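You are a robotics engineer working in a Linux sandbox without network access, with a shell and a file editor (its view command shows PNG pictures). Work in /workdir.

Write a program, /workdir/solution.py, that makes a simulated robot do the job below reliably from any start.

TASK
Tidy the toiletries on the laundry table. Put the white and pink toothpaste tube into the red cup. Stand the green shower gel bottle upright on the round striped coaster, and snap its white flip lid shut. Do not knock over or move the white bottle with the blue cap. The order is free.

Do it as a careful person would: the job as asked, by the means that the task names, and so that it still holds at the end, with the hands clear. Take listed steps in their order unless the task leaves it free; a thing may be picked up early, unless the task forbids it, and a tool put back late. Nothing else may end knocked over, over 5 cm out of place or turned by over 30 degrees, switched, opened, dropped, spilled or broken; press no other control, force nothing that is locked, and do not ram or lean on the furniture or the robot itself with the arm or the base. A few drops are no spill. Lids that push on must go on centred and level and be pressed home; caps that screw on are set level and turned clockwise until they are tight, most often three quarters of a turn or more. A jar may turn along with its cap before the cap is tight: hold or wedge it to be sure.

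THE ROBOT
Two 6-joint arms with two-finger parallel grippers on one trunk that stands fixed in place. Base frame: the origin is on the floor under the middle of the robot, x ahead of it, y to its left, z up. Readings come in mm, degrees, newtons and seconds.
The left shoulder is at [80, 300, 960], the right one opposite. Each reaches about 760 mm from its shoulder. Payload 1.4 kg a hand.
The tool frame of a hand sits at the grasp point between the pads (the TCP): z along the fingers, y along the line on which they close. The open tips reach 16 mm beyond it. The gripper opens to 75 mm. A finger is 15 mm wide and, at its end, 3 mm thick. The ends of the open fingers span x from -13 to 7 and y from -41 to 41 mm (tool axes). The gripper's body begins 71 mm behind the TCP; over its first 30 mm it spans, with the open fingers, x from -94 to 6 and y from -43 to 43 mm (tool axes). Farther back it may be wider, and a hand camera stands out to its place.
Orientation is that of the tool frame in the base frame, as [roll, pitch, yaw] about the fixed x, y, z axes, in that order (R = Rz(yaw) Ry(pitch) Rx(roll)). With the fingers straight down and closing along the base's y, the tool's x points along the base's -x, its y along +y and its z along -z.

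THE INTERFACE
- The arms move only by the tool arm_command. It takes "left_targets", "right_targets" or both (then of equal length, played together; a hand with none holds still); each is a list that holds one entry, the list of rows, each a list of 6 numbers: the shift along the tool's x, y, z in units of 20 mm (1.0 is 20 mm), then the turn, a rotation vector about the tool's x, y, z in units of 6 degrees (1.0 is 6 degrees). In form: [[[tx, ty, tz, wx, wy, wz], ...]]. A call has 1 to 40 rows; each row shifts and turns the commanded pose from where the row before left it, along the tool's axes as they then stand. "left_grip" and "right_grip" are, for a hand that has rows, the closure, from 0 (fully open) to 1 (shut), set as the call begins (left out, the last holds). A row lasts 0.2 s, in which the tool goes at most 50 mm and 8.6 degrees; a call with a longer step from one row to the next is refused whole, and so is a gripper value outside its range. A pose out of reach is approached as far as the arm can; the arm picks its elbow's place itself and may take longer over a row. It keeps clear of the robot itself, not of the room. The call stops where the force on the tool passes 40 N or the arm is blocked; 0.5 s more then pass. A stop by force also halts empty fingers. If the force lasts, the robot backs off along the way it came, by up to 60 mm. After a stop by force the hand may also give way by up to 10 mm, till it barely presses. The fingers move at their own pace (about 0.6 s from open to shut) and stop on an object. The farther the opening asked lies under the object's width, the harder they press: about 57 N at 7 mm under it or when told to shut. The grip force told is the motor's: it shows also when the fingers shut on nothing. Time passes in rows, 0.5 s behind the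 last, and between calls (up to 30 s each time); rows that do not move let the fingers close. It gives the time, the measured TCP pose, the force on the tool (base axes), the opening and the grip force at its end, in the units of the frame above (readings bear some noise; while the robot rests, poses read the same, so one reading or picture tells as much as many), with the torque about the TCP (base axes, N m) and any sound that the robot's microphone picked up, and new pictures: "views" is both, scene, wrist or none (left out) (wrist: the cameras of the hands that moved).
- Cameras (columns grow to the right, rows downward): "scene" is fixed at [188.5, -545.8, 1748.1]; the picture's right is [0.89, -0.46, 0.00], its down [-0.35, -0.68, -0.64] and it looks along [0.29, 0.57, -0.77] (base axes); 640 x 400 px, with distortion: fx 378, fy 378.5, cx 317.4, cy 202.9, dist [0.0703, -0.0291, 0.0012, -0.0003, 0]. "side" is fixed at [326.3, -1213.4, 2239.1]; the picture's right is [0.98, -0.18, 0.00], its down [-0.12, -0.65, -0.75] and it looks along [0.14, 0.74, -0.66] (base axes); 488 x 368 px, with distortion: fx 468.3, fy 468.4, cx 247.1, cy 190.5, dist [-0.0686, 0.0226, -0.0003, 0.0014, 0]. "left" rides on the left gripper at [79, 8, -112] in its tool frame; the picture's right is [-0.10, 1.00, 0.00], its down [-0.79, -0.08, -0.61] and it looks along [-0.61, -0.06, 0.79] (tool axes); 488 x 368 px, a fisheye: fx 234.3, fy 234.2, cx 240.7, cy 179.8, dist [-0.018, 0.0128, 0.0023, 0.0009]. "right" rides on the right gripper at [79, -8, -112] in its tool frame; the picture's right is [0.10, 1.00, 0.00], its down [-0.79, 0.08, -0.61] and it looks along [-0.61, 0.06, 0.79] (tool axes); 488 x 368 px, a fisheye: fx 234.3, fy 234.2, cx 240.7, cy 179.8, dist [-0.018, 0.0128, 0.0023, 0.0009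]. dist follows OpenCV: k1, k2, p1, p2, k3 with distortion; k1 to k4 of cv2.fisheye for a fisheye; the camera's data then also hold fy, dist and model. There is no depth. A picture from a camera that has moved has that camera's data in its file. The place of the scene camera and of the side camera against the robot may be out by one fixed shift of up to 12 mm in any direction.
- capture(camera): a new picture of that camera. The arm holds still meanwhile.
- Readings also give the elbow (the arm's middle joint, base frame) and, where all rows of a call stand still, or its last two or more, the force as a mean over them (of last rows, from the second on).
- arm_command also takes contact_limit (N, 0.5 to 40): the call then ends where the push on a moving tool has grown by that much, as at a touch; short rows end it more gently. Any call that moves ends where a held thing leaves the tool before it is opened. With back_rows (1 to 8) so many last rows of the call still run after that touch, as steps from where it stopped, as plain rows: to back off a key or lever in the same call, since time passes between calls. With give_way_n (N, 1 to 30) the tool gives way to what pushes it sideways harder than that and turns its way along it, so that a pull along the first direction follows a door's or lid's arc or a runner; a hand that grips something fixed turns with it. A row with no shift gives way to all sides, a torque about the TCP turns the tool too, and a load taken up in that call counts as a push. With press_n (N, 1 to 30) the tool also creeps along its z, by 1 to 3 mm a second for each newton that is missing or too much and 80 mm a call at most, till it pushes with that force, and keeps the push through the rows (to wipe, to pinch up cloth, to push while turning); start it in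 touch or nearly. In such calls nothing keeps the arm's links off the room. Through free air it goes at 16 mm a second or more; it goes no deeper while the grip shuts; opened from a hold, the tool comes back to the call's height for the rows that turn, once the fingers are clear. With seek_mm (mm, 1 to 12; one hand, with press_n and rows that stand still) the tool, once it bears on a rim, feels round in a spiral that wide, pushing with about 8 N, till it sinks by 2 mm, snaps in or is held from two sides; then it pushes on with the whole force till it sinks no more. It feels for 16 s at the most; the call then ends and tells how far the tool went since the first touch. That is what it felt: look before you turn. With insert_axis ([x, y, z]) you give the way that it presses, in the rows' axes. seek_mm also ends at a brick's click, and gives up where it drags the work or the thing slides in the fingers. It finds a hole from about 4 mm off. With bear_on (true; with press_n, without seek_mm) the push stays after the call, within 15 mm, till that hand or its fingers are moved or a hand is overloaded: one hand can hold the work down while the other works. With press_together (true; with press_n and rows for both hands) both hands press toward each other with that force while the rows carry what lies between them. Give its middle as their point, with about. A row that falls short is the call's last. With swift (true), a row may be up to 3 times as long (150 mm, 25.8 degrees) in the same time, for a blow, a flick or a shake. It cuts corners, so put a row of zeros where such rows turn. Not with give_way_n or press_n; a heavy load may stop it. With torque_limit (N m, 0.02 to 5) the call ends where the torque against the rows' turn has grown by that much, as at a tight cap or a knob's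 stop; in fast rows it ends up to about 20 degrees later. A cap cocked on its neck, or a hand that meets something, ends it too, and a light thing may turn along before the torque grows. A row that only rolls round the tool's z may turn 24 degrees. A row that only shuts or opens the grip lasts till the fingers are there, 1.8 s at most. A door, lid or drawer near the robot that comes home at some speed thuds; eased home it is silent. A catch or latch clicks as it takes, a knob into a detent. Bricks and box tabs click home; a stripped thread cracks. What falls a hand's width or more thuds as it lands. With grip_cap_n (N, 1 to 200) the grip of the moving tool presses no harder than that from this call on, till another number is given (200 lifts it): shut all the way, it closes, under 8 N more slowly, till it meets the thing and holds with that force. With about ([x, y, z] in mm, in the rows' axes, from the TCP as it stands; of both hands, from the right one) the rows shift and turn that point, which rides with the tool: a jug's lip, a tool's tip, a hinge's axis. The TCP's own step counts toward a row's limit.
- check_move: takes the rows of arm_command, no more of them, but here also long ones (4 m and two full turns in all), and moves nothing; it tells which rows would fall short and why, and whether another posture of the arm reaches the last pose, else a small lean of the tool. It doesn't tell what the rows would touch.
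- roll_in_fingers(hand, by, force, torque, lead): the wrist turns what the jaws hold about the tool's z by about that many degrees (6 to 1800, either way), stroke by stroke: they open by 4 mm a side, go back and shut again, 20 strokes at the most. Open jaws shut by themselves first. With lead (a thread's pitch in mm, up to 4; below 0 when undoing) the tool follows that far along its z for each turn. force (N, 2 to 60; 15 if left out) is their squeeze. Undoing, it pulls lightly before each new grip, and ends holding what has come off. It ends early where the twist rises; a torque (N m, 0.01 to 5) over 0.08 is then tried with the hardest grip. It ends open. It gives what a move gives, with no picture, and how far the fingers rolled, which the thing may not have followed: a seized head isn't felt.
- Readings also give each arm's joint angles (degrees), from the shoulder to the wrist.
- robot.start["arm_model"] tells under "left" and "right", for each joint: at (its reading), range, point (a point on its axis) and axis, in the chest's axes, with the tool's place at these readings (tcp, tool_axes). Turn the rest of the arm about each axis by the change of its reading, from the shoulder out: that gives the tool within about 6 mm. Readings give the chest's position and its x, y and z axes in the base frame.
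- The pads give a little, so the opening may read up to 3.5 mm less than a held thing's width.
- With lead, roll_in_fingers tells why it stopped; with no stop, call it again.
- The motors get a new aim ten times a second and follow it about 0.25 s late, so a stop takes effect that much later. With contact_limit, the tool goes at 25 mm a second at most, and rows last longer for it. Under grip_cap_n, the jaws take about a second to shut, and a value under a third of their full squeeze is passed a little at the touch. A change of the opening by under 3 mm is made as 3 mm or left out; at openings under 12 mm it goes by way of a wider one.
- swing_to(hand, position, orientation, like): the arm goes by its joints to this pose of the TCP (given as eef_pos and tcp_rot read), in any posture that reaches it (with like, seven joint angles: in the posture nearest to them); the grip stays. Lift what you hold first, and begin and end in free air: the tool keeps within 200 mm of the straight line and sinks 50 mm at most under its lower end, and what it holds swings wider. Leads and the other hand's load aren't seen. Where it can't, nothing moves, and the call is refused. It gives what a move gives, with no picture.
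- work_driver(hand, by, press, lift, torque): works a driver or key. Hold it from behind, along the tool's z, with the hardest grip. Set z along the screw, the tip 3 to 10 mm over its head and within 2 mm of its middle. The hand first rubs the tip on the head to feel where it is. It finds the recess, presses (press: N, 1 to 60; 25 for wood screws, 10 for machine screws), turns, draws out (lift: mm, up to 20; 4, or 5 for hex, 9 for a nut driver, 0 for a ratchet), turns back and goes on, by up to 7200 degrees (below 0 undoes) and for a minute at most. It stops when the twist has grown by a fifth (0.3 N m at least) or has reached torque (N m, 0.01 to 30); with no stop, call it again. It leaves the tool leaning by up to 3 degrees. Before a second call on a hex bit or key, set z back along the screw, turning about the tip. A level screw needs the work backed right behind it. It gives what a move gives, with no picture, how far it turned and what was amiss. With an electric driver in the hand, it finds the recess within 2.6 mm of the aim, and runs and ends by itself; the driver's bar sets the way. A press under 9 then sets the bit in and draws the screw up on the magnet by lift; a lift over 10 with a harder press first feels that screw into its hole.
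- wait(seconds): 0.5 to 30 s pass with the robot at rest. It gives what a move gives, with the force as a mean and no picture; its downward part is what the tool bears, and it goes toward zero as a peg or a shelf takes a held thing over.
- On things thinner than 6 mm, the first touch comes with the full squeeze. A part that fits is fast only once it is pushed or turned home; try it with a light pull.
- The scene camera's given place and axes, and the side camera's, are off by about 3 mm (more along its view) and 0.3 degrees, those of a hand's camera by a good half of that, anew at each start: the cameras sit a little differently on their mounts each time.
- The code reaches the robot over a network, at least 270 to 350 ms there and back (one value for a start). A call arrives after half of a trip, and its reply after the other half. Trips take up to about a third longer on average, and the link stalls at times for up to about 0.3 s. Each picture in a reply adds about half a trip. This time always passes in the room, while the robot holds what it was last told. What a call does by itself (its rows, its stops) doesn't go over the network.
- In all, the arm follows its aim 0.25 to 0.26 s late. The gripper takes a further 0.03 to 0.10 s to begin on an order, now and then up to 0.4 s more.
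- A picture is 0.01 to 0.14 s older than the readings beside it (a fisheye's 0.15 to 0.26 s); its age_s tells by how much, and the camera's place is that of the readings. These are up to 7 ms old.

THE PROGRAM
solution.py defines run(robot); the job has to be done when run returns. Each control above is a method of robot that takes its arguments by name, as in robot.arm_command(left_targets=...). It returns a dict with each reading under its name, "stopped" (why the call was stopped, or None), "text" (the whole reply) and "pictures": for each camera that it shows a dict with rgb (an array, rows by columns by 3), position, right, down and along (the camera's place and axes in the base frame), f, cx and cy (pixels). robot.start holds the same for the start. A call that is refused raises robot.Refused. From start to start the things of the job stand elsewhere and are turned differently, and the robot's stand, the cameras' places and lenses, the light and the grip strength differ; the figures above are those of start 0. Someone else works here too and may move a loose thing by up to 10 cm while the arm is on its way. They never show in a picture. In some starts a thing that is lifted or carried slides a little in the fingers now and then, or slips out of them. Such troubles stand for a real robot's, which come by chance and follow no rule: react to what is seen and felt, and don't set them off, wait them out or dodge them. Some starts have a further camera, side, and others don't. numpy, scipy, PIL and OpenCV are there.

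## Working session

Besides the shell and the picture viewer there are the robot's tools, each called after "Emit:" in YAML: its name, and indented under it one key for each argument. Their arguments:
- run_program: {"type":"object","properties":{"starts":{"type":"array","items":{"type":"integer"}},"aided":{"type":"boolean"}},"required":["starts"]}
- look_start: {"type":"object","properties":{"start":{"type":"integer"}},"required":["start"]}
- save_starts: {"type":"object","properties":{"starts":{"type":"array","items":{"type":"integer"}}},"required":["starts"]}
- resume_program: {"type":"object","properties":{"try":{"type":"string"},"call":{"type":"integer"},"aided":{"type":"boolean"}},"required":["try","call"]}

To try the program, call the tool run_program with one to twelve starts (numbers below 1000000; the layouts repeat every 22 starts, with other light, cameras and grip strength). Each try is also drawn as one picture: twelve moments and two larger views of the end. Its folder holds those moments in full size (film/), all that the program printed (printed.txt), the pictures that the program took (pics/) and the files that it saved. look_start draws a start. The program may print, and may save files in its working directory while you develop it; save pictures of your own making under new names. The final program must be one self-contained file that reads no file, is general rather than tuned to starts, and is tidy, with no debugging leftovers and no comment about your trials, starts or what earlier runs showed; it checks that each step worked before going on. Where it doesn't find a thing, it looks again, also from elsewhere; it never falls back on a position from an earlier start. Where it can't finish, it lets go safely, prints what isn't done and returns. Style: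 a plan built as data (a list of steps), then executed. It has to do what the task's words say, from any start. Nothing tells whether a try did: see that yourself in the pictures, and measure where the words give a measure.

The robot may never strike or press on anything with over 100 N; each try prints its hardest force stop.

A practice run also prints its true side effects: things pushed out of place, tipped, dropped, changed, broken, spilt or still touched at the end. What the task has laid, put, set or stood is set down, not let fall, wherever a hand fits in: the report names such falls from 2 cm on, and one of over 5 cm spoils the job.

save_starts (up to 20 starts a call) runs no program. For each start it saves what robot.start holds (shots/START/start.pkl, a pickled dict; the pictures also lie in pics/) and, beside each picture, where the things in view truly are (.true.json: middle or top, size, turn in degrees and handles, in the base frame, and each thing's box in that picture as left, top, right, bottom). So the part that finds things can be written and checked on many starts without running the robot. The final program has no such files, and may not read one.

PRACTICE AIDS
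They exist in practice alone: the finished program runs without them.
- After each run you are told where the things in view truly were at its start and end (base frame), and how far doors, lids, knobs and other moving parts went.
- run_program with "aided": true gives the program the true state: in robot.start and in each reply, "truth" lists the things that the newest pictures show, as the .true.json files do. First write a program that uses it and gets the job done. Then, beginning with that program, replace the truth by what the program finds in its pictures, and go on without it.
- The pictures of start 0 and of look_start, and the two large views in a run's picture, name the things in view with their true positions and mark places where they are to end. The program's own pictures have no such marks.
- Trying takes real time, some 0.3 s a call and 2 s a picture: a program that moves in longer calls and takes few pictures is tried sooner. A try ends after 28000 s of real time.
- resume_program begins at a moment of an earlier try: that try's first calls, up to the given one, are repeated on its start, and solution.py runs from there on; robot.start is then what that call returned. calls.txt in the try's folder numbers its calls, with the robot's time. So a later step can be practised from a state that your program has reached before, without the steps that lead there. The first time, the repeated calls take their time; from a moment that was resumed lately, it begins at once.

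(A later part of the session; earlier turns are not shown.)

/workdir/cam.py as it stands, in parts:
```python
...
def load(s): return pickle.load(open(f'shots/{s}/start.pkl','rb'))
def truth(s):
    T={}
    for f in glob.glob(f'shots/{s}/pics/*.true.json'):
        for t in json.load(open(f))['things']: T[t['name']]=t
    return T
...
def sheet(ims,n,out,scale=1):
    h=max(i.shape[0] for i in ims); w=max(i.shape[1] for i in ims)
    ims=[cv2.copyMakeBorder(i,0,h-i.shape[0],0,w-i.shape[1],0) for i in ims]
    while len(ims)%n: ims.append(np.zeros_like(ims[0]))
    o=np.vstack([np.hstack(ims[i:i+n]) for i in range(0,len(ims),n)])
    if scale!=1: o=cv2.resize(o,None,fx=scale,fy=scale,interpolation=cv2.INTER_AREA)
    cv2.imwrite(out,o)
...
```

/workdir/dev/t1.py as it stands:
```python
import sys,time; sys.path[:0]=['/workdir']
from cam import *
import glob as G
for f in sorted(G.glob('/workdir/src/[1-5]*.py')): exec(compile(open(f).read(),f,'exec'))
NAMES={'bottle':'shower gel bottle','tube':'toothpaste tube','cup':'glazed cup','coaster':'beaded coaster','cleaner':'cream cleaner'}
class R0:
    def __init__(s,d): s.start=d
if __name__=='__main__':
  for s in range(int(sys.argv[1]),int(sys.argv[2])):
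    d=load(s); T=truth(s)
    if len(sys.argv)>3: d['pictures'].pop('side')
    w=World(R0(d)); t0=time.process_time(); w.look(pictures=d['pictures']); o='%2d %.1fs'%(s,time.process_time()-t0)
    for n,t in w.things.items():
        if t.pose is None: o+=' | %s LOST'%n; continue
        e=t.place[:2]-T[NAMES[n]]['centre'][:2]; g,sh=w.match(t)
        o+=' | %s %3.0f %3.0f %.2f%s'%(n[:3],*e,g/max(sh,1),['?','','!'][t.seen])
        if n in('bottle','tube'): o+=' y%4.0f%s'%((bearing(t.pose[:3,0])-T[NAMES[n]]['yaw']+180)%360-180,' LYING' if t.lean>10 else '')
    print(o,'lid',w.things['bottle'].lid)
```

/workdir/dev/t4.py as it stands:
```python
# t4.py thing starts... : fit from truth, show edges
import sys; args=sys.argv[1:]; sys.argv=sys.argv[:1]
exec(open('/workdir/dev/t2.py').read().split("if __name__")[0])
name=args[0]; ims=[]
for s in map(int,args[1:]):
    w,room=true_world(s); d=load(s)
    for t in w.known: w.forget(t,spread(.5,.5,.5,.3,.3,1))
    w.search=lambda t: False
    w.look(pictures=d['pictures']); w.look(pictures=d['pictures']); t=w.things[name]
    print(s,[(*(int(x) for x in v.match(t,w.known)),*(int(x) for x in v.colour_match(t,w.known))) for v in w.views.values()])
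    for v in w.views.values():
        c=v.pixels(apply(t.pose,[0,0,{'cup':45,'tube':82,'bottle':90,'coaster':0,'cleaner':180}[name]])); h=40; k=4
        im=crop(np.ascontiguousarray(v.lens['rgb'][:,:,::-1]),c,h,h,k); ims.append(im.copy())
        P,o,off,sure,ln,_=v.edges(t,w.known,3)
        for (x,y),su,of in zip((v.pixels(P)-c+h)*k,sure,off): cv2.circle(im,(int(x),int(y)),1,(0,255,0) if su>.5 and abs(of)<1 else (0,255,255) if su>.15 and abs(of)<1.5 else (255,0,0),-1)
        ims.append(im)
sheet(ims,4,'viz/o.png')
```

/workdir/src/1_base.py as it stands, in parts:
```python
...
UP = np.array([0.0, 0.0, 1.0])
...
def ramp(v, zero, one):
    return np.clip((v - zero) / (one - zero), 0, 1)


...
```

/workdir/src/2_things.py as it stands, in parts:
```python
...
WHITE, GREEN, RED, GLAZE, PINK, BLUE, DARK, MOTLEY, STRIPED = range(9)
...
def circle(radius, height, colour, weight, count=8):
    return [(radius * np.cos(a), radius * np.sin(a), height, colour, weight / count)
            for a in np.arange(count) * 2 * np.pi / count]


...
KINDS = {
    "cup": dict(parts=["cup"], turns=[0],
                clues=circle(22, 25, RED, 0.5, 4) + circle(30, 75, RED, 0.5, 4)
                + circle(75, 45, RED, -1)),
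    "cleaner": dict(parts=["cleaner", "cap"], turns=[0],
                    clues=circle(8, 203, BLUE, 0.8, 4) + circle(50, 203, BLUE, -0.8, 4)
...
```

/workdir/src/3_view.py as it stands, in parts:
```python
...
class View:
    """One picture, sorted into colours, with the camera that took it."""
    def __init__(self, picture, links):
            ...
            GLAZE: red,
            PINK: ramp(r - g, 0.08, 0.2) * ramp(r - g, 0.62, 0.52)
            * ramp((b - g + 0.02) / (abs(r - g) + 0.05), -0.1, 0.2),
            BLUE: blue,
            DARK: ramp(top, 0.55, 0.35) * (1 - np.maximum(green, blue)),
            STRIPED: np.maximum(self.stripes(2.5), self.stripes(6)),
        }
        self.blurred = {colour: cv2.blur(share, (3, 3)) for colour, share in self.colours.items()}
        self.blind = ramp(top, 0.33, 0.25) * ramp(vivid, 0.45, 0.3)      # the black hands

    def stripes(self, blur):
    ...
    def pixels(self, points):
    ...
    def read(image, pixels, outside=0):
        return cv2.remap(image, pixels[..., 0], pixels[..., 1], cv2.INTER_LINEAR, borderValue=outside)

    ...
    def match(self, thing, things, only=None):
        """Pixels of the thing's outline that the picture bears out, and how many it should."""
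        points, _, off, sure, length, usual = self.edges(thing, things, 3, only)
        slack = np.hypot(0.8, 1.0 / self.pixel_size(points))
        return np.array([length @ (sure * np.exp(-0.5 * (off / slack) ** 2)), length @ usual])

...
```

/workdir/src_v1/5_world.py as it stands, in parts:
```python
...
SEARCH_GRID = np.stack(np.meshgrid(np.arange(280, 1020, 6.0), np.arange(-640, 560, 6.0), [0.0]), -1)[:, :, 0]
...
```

View /workdir/viz/o.png

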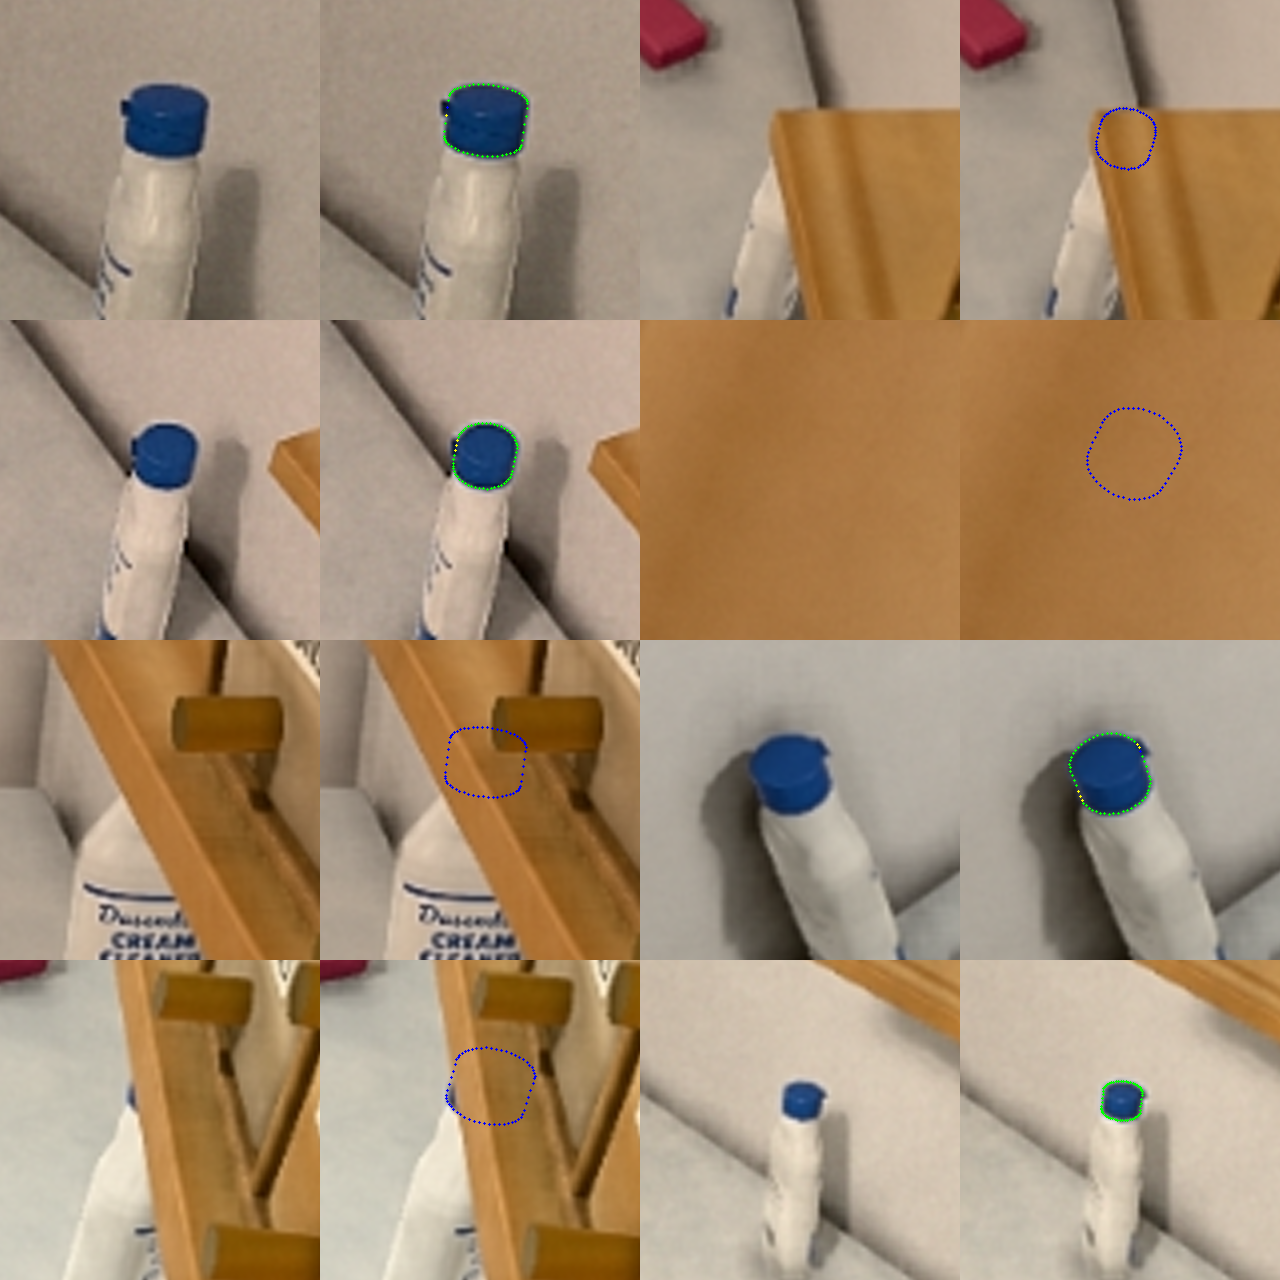

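```bash
cd /workdir && export OPENBLAS_NUM_THREADS=1 && python3 - <<'E'
def sub(f,a,b):
    s=open(f).read(); assert a in s,(f,a); open(f,'w').write(s.replace(a,b,1))
f='src/3_view.py'
sub(f,"        self.blind = ramp(top, 0.33, 0.25) * ramp(vivid, 0.45, 0.3)      # the black hands\n",
"""        hands = ramp(top, 0.33, 0.25) * ramp(vivid, 0.45, 0.3)
        cabinet = ramp(g - b, 0.17, 0.22) * ramp(r - g, 0.1, 0.15) * ramp(r - g, 0.5, 0.42)
        self.blind = np.maximum(hands, cv2.morphologyEx(cabinet, cv2.MORPH_OPEN, np.ones((9, 9), np.uint8)))
""")
E
cat > /tmp/a.py <<'E'
import sys; sys.argv=sys.argv[:1]
exec(open('/workdir/dev/t2.py').read().split("if __name__")[0])
ims=[]
for s,c in ((34,'scene'),(35,'scene'),(24,'side'),(16,'scene'),(13,'scene'),(25,'scene'),(27,'scene'),(27,'side'),(32,'scene')):
    p=load(s)['pictures'][c]; v=View(p,None); im=p['rgb'][:,:,::-1].copy().astype(float); im[...,0]+=200*v.blind; ims.append(im.clip(0,255).astype(np.uint8))
sheet(ims,3,'viz/o.png',0.85)
E
python3 /tmp/a.py; (python3 dev/t1.py 0 40 x > /tmp/x.txt 2>&1 &) ; python3 dev/t1.py 0 40 | awk '/LOST|\?|!|LYING|[0-9]{3}/'; sleep 1; echo; awk '/LOST|\?|!|LYING|[0-9]{3}/' /tmp/x.txt
```

```text
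27 4.2s | cup  -2  -6 0.83 | cle  -1  -6 1.04 | bot  -3  -6 0.92 y  -0 | coa  -2  -5 1.00 | tube LOST lid 65
32 4.6s | cup   7   3 1.09 | cle   8   4 1.06 | bot   5   3 0.85 y   0 | coa   7   4 0.79 | tube LOST lid 70

 0 0.7s | cup   5   3 1.32 | cle   8   3 1.08 | bot   2   2 1.03 y 178 | coa   6   4 1.15 | tub   2   1 1.28 y  -0 lid 5
10 2.3s | cup   4   5 0.87 | cle   5   6 1.08 | bot   2   5 0.97 y   1 | coa   4   6 1.01 | tube LOST lid 65
13 1.3s | cup   6   4 0.89 | cle   6   2 1.06 | bot   7   4 1.03 y   0 | coaster LOST | tub   5   4 0.88 y 179 lid 70
16 1.8s | cup  -0  15 1.23 | cle   3  15 1.06 | bottle LOST | coa -74 -327 0.82 | tub   1  12 0.95 y  -2 lid None
24 2.2s | cup  -6  14 0.92 | cle  -6  14 1.02 | bot  -7  13 1.01 y  -1 | coa  -7  15 1.28 | tube LOST lid 70
25 1.0s | cup   8   3 0.83 | cle   7   4 1.07 | bot   6   2 1.14 y   1 | coa  34 242 1.07 | tub  10   2 1.04 y   0 lid 80
29 2.4s | cup   1  -7 1.11 | cle   0  -7 1.05 | bot  -1 -10 0.69 y  -4 | coa  -0  -9 0.96 | tube LOST lid 70
34 1.0s | cup -12  -4 1.00 | cleaner LOST | bot -12  -5 1.16 y   2 | coa -13  -5 0.88 | tub -11  -3 1.25 y   0 lid 70
35 1.0s | cup   1  -9 0.94 | cleaner LOST | bot   1 -10 1.24 y   1 | coa   2 -10 0.86 | tub   1  -7 1.08 y  -0 lid 70
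36 2.0s | cup   2  -1 0.95 | cle   3  -2 1.01 | bottle LOST | coa   4   1 0.98 | tub   0  -1 1.00 y  -2 lid None
38 1.4s | cup  17  -0 1.05 | cle  21   0 1.08 | bot  16   0 0.65 y  -3 | coaster LOST | tub  17  -2 1.03 y  -3 lid 55
```

View /workdir/viz/o.png

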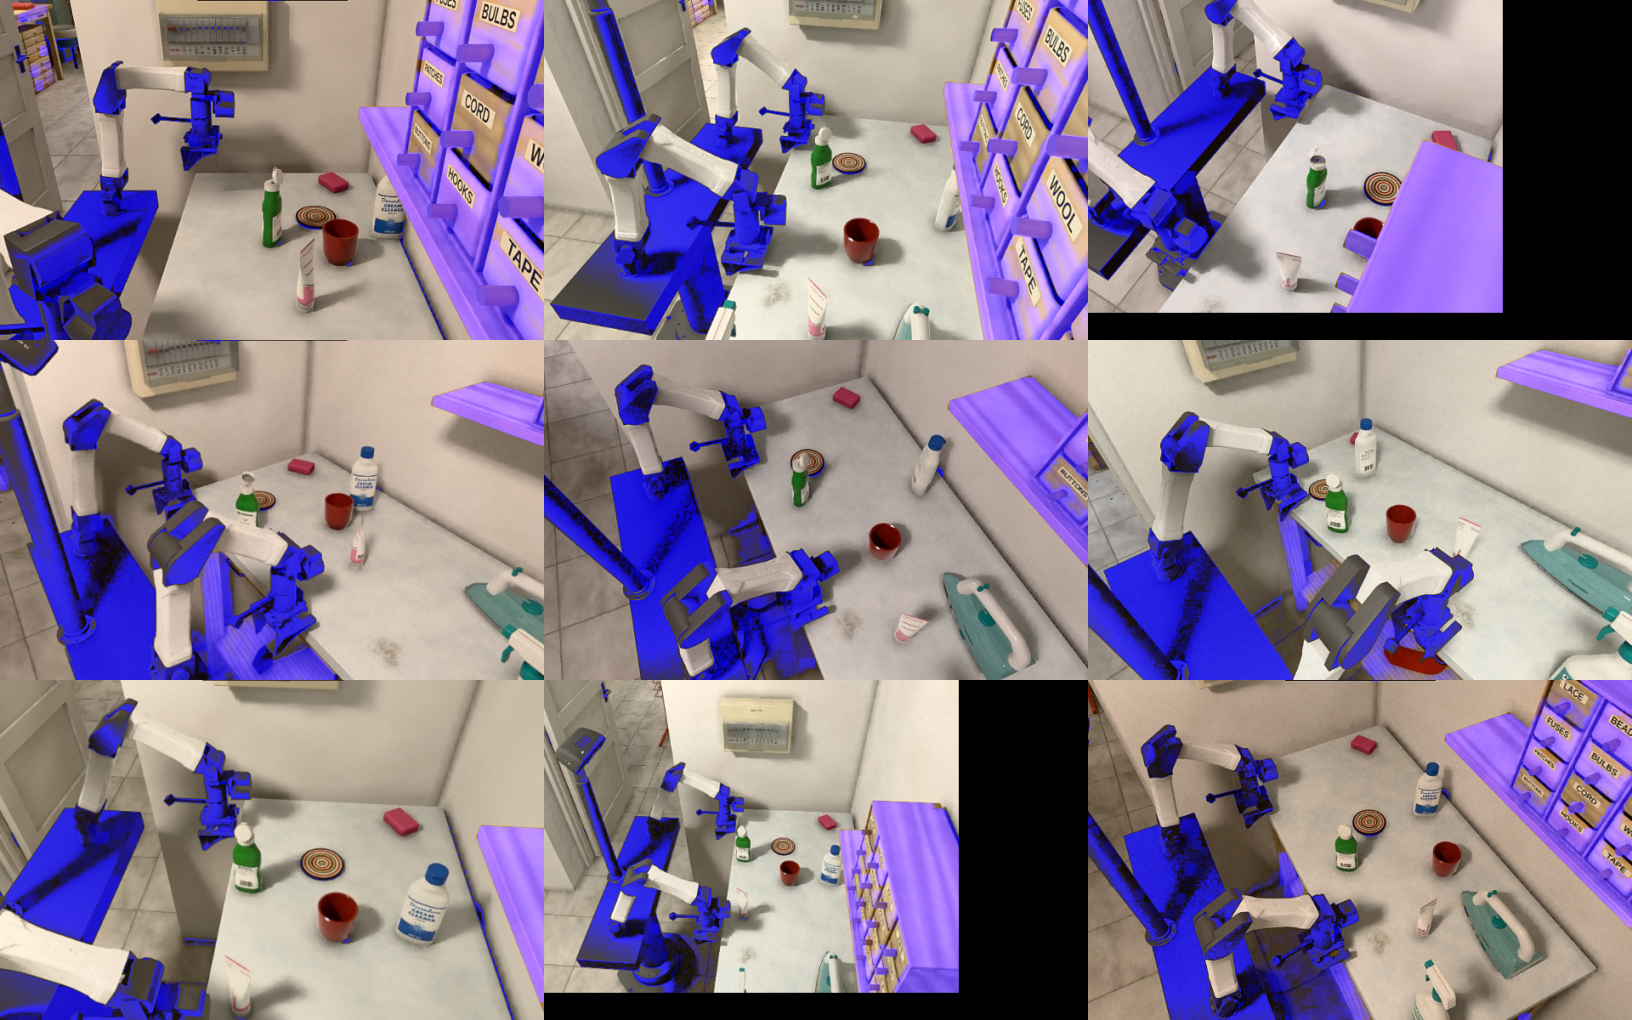

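```bash
cd /workdir && export OPENBLAS_NUM_THREADS=1
python3 dev/t4.py tube 27 32 24 29
```

```text
27 [(115, 104, 103, 144), (29, 59, 16, 44)]
32 [(67, 75, 34, 67), (42, 56, 19, 35)]
24 [(61, 74, 25, 59), (84, 81, 45, 80)]
29 [(40, 60, 5, 84), (113, 98, 227, 256)]
```

View /workdir/viz/o.png

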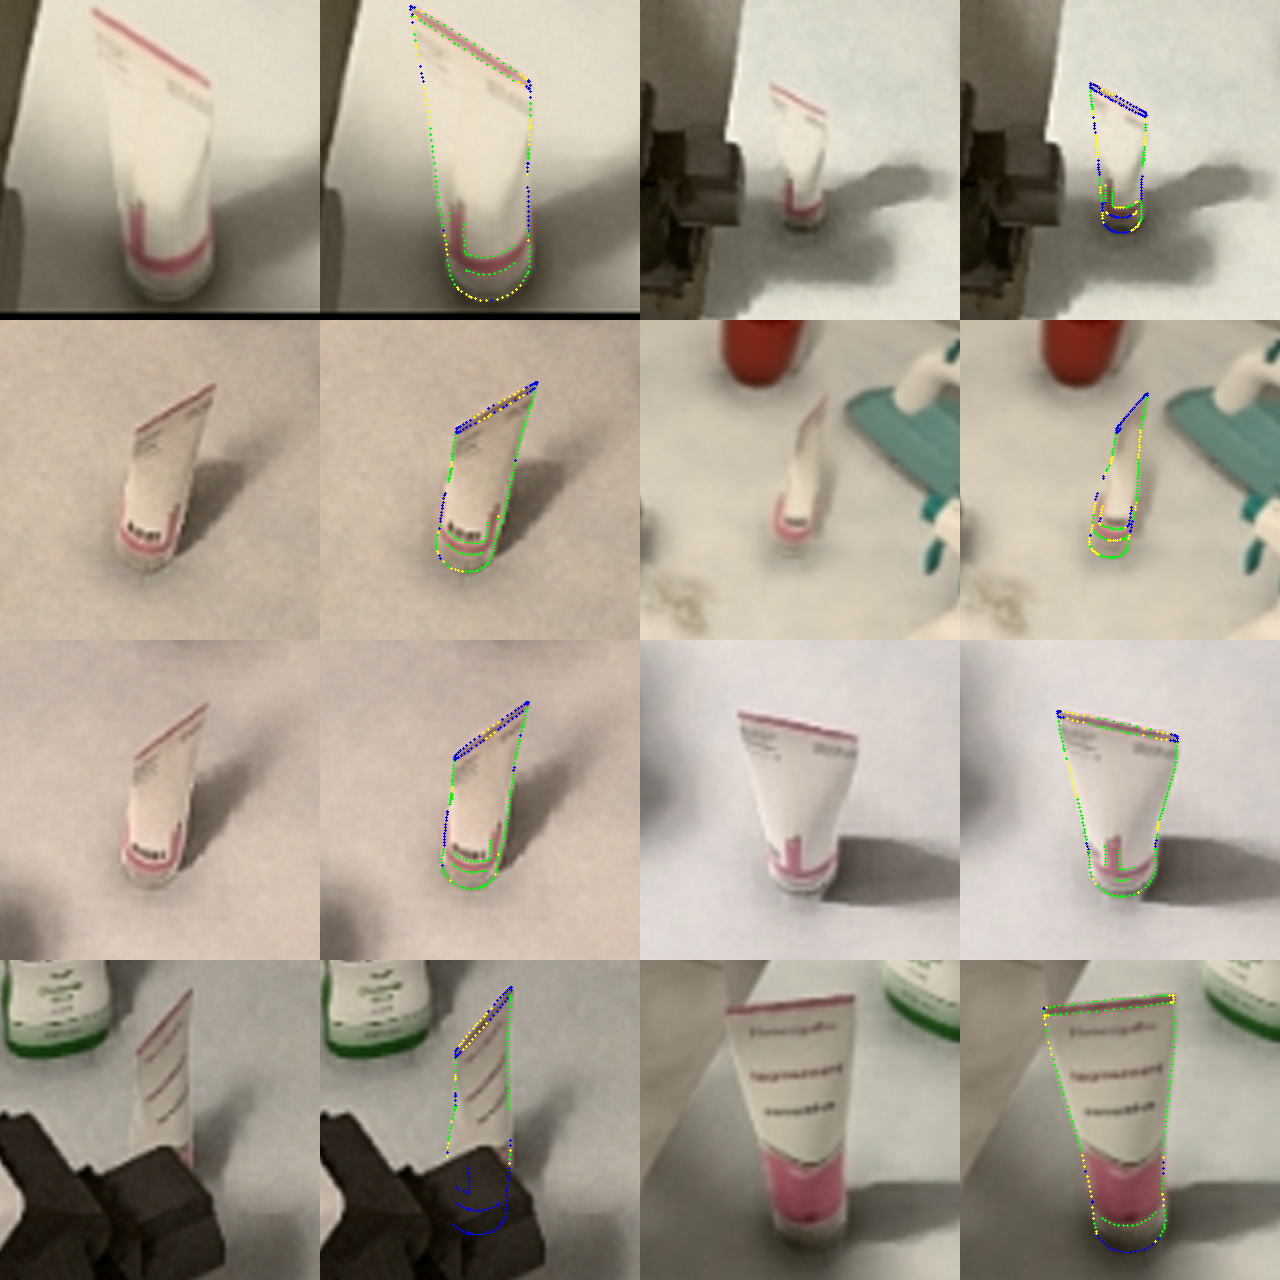

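```bash
cd /workdir && export OPENBLAS_NUM_THREADS=1 && cat > /tmp/a.py <<'E'
import sys; sys.argv=sys.argv[:1]
exec(open('/workdir/dev/t2.py').read().split("if __name__")[0])
def score(views,clues,maps):
    sc=np.zeros(SEARCH_GRID.shape[:2],np.float32)
    for v in views:
        here=sum(wt*v.read(maps(v,c,wt),v.pixels(SEARCH_GRID+np.array(sp)+900*UP)) for *sp,c,wt in clues)
        sc=np.maximum(np.maximum(sc,here),0.7*sc+0.3*here) if MODE==0 else sc+np.maximum(here,0)/len(views)
    return sc
def blur(v,c,wt): return v.blurred[c]
def dil(v,c,wt): return cv2.blur(cv2.dilate(v.colours[c],np.ones((3,3),np.uint8)),(3,3)) if wt>0 and c==PINK else v.blurred[c]
c0=KINDS['tube']['clues']
c1=circle(15,30,PINK,1.0,6)+[(0,0,163,PINK,0.5)]+[(0,0,z,WHITE,0.1) for z in (105,135)]+[(0,0,z,PINK,-0.4) for z in (-30,110,195)]
V={s:[View(p,None) for n,p in load(s)['pictures'].items() if n in('scene','side')] for s in range(40)}
for MODE in (0,1):
 for nv in (2,1):
  for name,clues,maps in (('c0 blur',c0,blur),('c0 dil',c0,dil),('c1 dil',c1,dil)):
    out=[]
    for s in range(40):
        sc=score(V[s][:nv],clues,maps); P=np.array(truth(s)['toothpaste tube']['centre'][:2]); rank=9; val=0; top=sc.max()
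        for k in range(9):
            at=np.unravel_index(sc.argmax(),sc.shape)
            if np.linalg.norm(SEARCH_GRID[at][:2]-P)<25: rank=k; val=sc[at]; break
            sc[np.linalg.norm(SEARCH_GRID-SEARCH_GRID[at],axis=-1)<45]=0
        out.append((s,rank,round(float(val),2),round(float(top),2)))
    print(MODE,nv,name,[o for o in out if o[1]>0],'min',min(o[2] for o in out if o[1]<9))
E
python3 /tmp/a.py
```

```text
0 2 c0 blur [(3, 3, 0.57, 0.68), (9, 1, 0.68, 0.72), (24, 2, 0.59, 0.7), (25, 2, 0.53, 0.83), (27, 4, 0.56, 0.8), (32, 3, 0.64, 0.71)] min 0.53
0 2 c0 dil [(1, 1, 0.93, 0.95), (3, 2, 0.87, 0.96), (5, 2, 0.87, 0.9), (6, 9, 0.0, 1.3), (24, 5, 0.72, 0.85), (25, 3, 0.74, 1.0), (27, 4, 0.71, 0.95), (32, 4, 0.88, 0.95)] min 0.71
0 2 c1 dil [(9, 4, 0.96, 1.05), (10, 4, 0.99, 1.09), (24, 2, 0.88, 0.96), (25, 2, 0.93, 1.18), (32, 4, 0.86, 1.07)] min 0.86
0 1 c0 blur [(3, 1, 0.57, 0.58), (9, 2, 0.54, 0.65), (10, 4, 0.51, 0.61), (19, 9, 0.0, 0.88), (24, 3, 0.49, 0.57), (25, 2, 0.53, 0.83), (27, 3, 0.56, 0.8), (29, 9, 0.0, 0.58), (32, 2, 0.54, 0.56)] min 0.49
0 1 c0 dil [(3, 1, 0.8, 0.84), (6, 9, 0.0, 1.3), (9, 5, 0.69, 0.84), (10, 5, 0.63, 0.86), (19, 9, 0.0, 0.99), (24, 4, 0.72, 0.82), (25, 3, 0.74, 1.0), (27, 5, 0.71, 0.9), (29, 9, 0.0, 0.88), (32, 4, 0.71, 0.87)] min 0.63
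0 1 c1 dil [(7, 2, 0.81, 0.82), (10, 4, 0.78, 0.93), (24, 3, 0.87, 0.95), (25, 1, 0.93, 1.15), (29, 9, 0.0, 0.89), (32, 2, 0.86, 0.95)] min 0.78
1 2 c0 blur [(3, 2, 0.53, 0.57), (5, 1, 0.54, 0.55), (8, 4, 0.46, 0.6), (9, 1, 0.59, 0.63), (10, 1, 0.62, 0.64), (12, 1, 0.58, 0.69), (16, 2, 0.55, 0.61), (24, 4, 0.45, 0.57), (25, 4, 0.41, 0.81), (27, 4, 0.5, 0.8), (32, 2, 0.57, 0.6), (38, 1, 0.69, 0.7)] min 0.41
1 2 c0 dil [(1, 1, 0.79, 0.82), (2, 1, 0.8, 0.86), (3, 2, 0.74, 0.81), (5, 5, 0.67, 0.79), (8, 5, 0.6, 0.84), (9, 2, 0.78, 0.86), (10, 4, 0.79, 0.88), (12, 4, 0.73, 0.91), (16, 3, 0.67, 0.8), (21, 2, 0.77, 0.85), (24, 2, 0.63, 0.79), (25, 2, 0.61, 0.99), (27, 4, 0.69, 0.92), (29, 2, 0.74, 0.8), (32, 4, 0.79, 0.89), (39, 2, 0.78, 0.79)] min 0.6
1 2 c1 dil [(5, 1, 0.89, 0.91), (8, 3, 0.7, 0.89), (9, 2, 0.89, 0.91), (10, 3, 0.85, 0.94), (12, 4, 0.75, 0.97), (16, 3, 0.68, 0.92), (24, 4, 0.66, 0.88), (25, 2, 0.78, 1.16), (27, 3, 0.92, 1.06), (32, 4, 0.85, 1.01), (38, 3, 0.8, 0.96)] min 0.66
1 1 c0 blur [(3, 1, 0.57, 0.58), (9, 2, 0.54, 0.65), (10, 4, 0.51, 0.61), (19, 9, 0.0, 0.88), (24, 3, 0.49, 0.57), (25, 2, 0.53, 0.83), (27, 3, 0.56, 0.8), (29, 9, 0.0, 0.58), (32, 2, 0.54, 0.56)] min 0.49
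1 1 c0 dil [(3, 1, 0.8, 0.84), (6, 9, 0.0, 1.3), (9, 5, 0.69, 0.84), (10, 5, 0.63, 0.86), (19, 9, 0.0, 0.99), (24, 4, 0.72, 0.82), (25, 3, 0.74, 1.0), (27, 5, 0.71, 0.9), (29, 9, 0.0, 0.88), (32, 4, 0.71, 0.87)] min 0.63
1 1 c1 dil [(7, 2, 0.81, 0.82), (10, 4, 0.78, 0.93), (24, 3, 0.87, 0.95), (25, 1, 0.93, 1.15), (29, 9, 0.0, 0.89), (32, 2, 0.86, 0.95)] min 0.78
```

```bash
cd /workdir && ls -la . src dev && wc -l src/*.py
```

```text
.:
total 140
drwxr-xr-x 10 agent agent  4096 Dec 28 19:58 .
drwxr-xr-x 22 root  root   4096 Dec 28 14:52 ..
-rw-r--r--  1 agent agent  2445 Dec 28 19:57 cam.py
drwxr-xr-x  2 agent agent  4096 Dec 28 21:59 dev
-rwxr-xr-x  1 agent agent   305 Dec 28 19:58 ev.sh
-rwxr-xr-x  1 agent agent   209 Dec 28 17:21 last.sh
-rwxr-xr-x  1 agent agent   166 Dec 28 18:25 lg.sh
-rwxr-xr-x  1 agent agent   338 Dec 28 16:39 mk.sh
drwxr-xr-x  2 agent agent  4096 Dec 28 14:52 pics
drwxr-xr-x 42 agent agent  4096 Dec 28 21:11 runs
drwxr-xr-x 42 agent agent  4096 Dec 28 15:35 shots
-rw-r--r--  1 agent agent 68616 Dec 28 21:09 solution.py
drwxr-xr-x  2 agent agent  4096 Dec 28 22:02 src
drwxr-xr-x  2 agent agent  4096 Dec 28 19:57 src_v1
drwxr-xr-x  3 agent agent  4096 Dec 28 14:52 start0
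-rw-r--r--  1 agent agent   673 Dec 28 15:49 tab.py
drwxr-xr-x  2 agent agent  4096 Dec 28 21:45 viz

dev:
total 136
drwxr-xr-x  2 agent agent  4096 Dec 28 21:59 .
drwxr-xr-x 10 agent agent  4096 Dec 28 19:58 ..
-rw-r--r--  1 agent agent 18014 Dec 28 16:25 c1.pkl
-rw-r--r--  1 agent agent   952 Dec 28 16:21 c1.py
-rw-r--r--  1 agent agent  6307 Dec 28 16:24 c2.py
-rw-r--r--  1 agent agent  1540 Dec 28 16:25 c3.py
-rw-r--r--  1 agent agent  1129 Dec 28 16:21 dv.py
-rw-r--r--  1 agent agent  1095 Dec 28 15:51 e1.py
-rw-r--r--  1 agent agent  1210 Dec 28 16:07 e2.py
-rw-r--r--  1 agent agent  2883 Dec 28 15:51 kin.py
-rw-r--r--  1 agent agent  2641 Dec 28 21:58 log.py
-rw-r--r--  1 agent agent  2384 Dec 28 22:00 replay.py
-rw-r--r--  1 agent agent   836 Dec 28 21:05 s1.py
-rw-r--r--  1 agent agent  2042 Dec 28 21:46 sag.py
-rw-r--r--  1 agent agent  2563 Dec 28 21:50 sag2.py
-rw-r--r--  1 agent agent  1832 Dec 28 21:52 sag3.py
-rw-r--r--  1 agent agent  2745 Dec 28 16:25 spec.pkl
-rw-r--r--  1 agent agent  1029 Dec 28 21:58 t1.py
-rw-r--r--  1 agent agent  2235 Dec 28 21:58 t2.py
-rw-r--r--  1 agent agent  1088 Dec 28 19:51 t3.py
-rw-r--r--  1 agent agent  1079 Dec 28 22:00 t4.py
-rw-r--r--  1 agent agent 10016 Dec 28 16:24 vis.py
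-rw-r--r--  1 agent agent   985 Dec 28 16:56 x1.py
-rw-r--r--  1 agent agent  1772 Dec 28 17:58 x2.py
-rw-r--r--  1 agent agent   910 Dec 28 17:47 x3.py
-rw-r--r--  1 agent agent  2558 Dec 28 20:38 x4.py
-rw-r--r--  1 agent agent  1645 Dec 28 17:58 xlib.py

src:
total 100
drwxr-xr-x  2 agent agent  4096 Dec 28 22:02 .
drwxr-xr-x 10 agent agent  4096 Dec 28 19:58 ..
-rw-r--r--  1 agent agent  3941 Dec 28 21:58 1_base.py
-rw-r--r--  1 agent agent  9910 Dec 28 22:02 2_things.py
-rw-r--r--  1 agent agent  9050 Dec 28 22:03 3_view.py
-rw-r--r--  1 agent agent 10738 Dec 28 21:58 4_arm.py
-rw-r--r--  1 agent agent 12954 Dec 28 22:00 5_world.py
-rw-r--r--  1 agent agent  5904 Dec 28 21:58 6_ways.py
-rw-r--r--  1 agent agent  9991 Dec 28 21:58 7_choices.py
-rw-r--r--  1 agent agent 10016 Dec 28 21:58 8_work.py
-rw-r--r--  1 agent agent  1623 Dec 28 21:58 9_plan.py
  119 src/1_base.py
  187 src/2_things.py
  168 src/3_view.py
  206 src/4_arm.py
  245 src/5_world.py
  116 src/6_ways.py
  192 src/7_choices.py
  233 src/8_work.py
   36 src/9_plan.py
 1502 total
```

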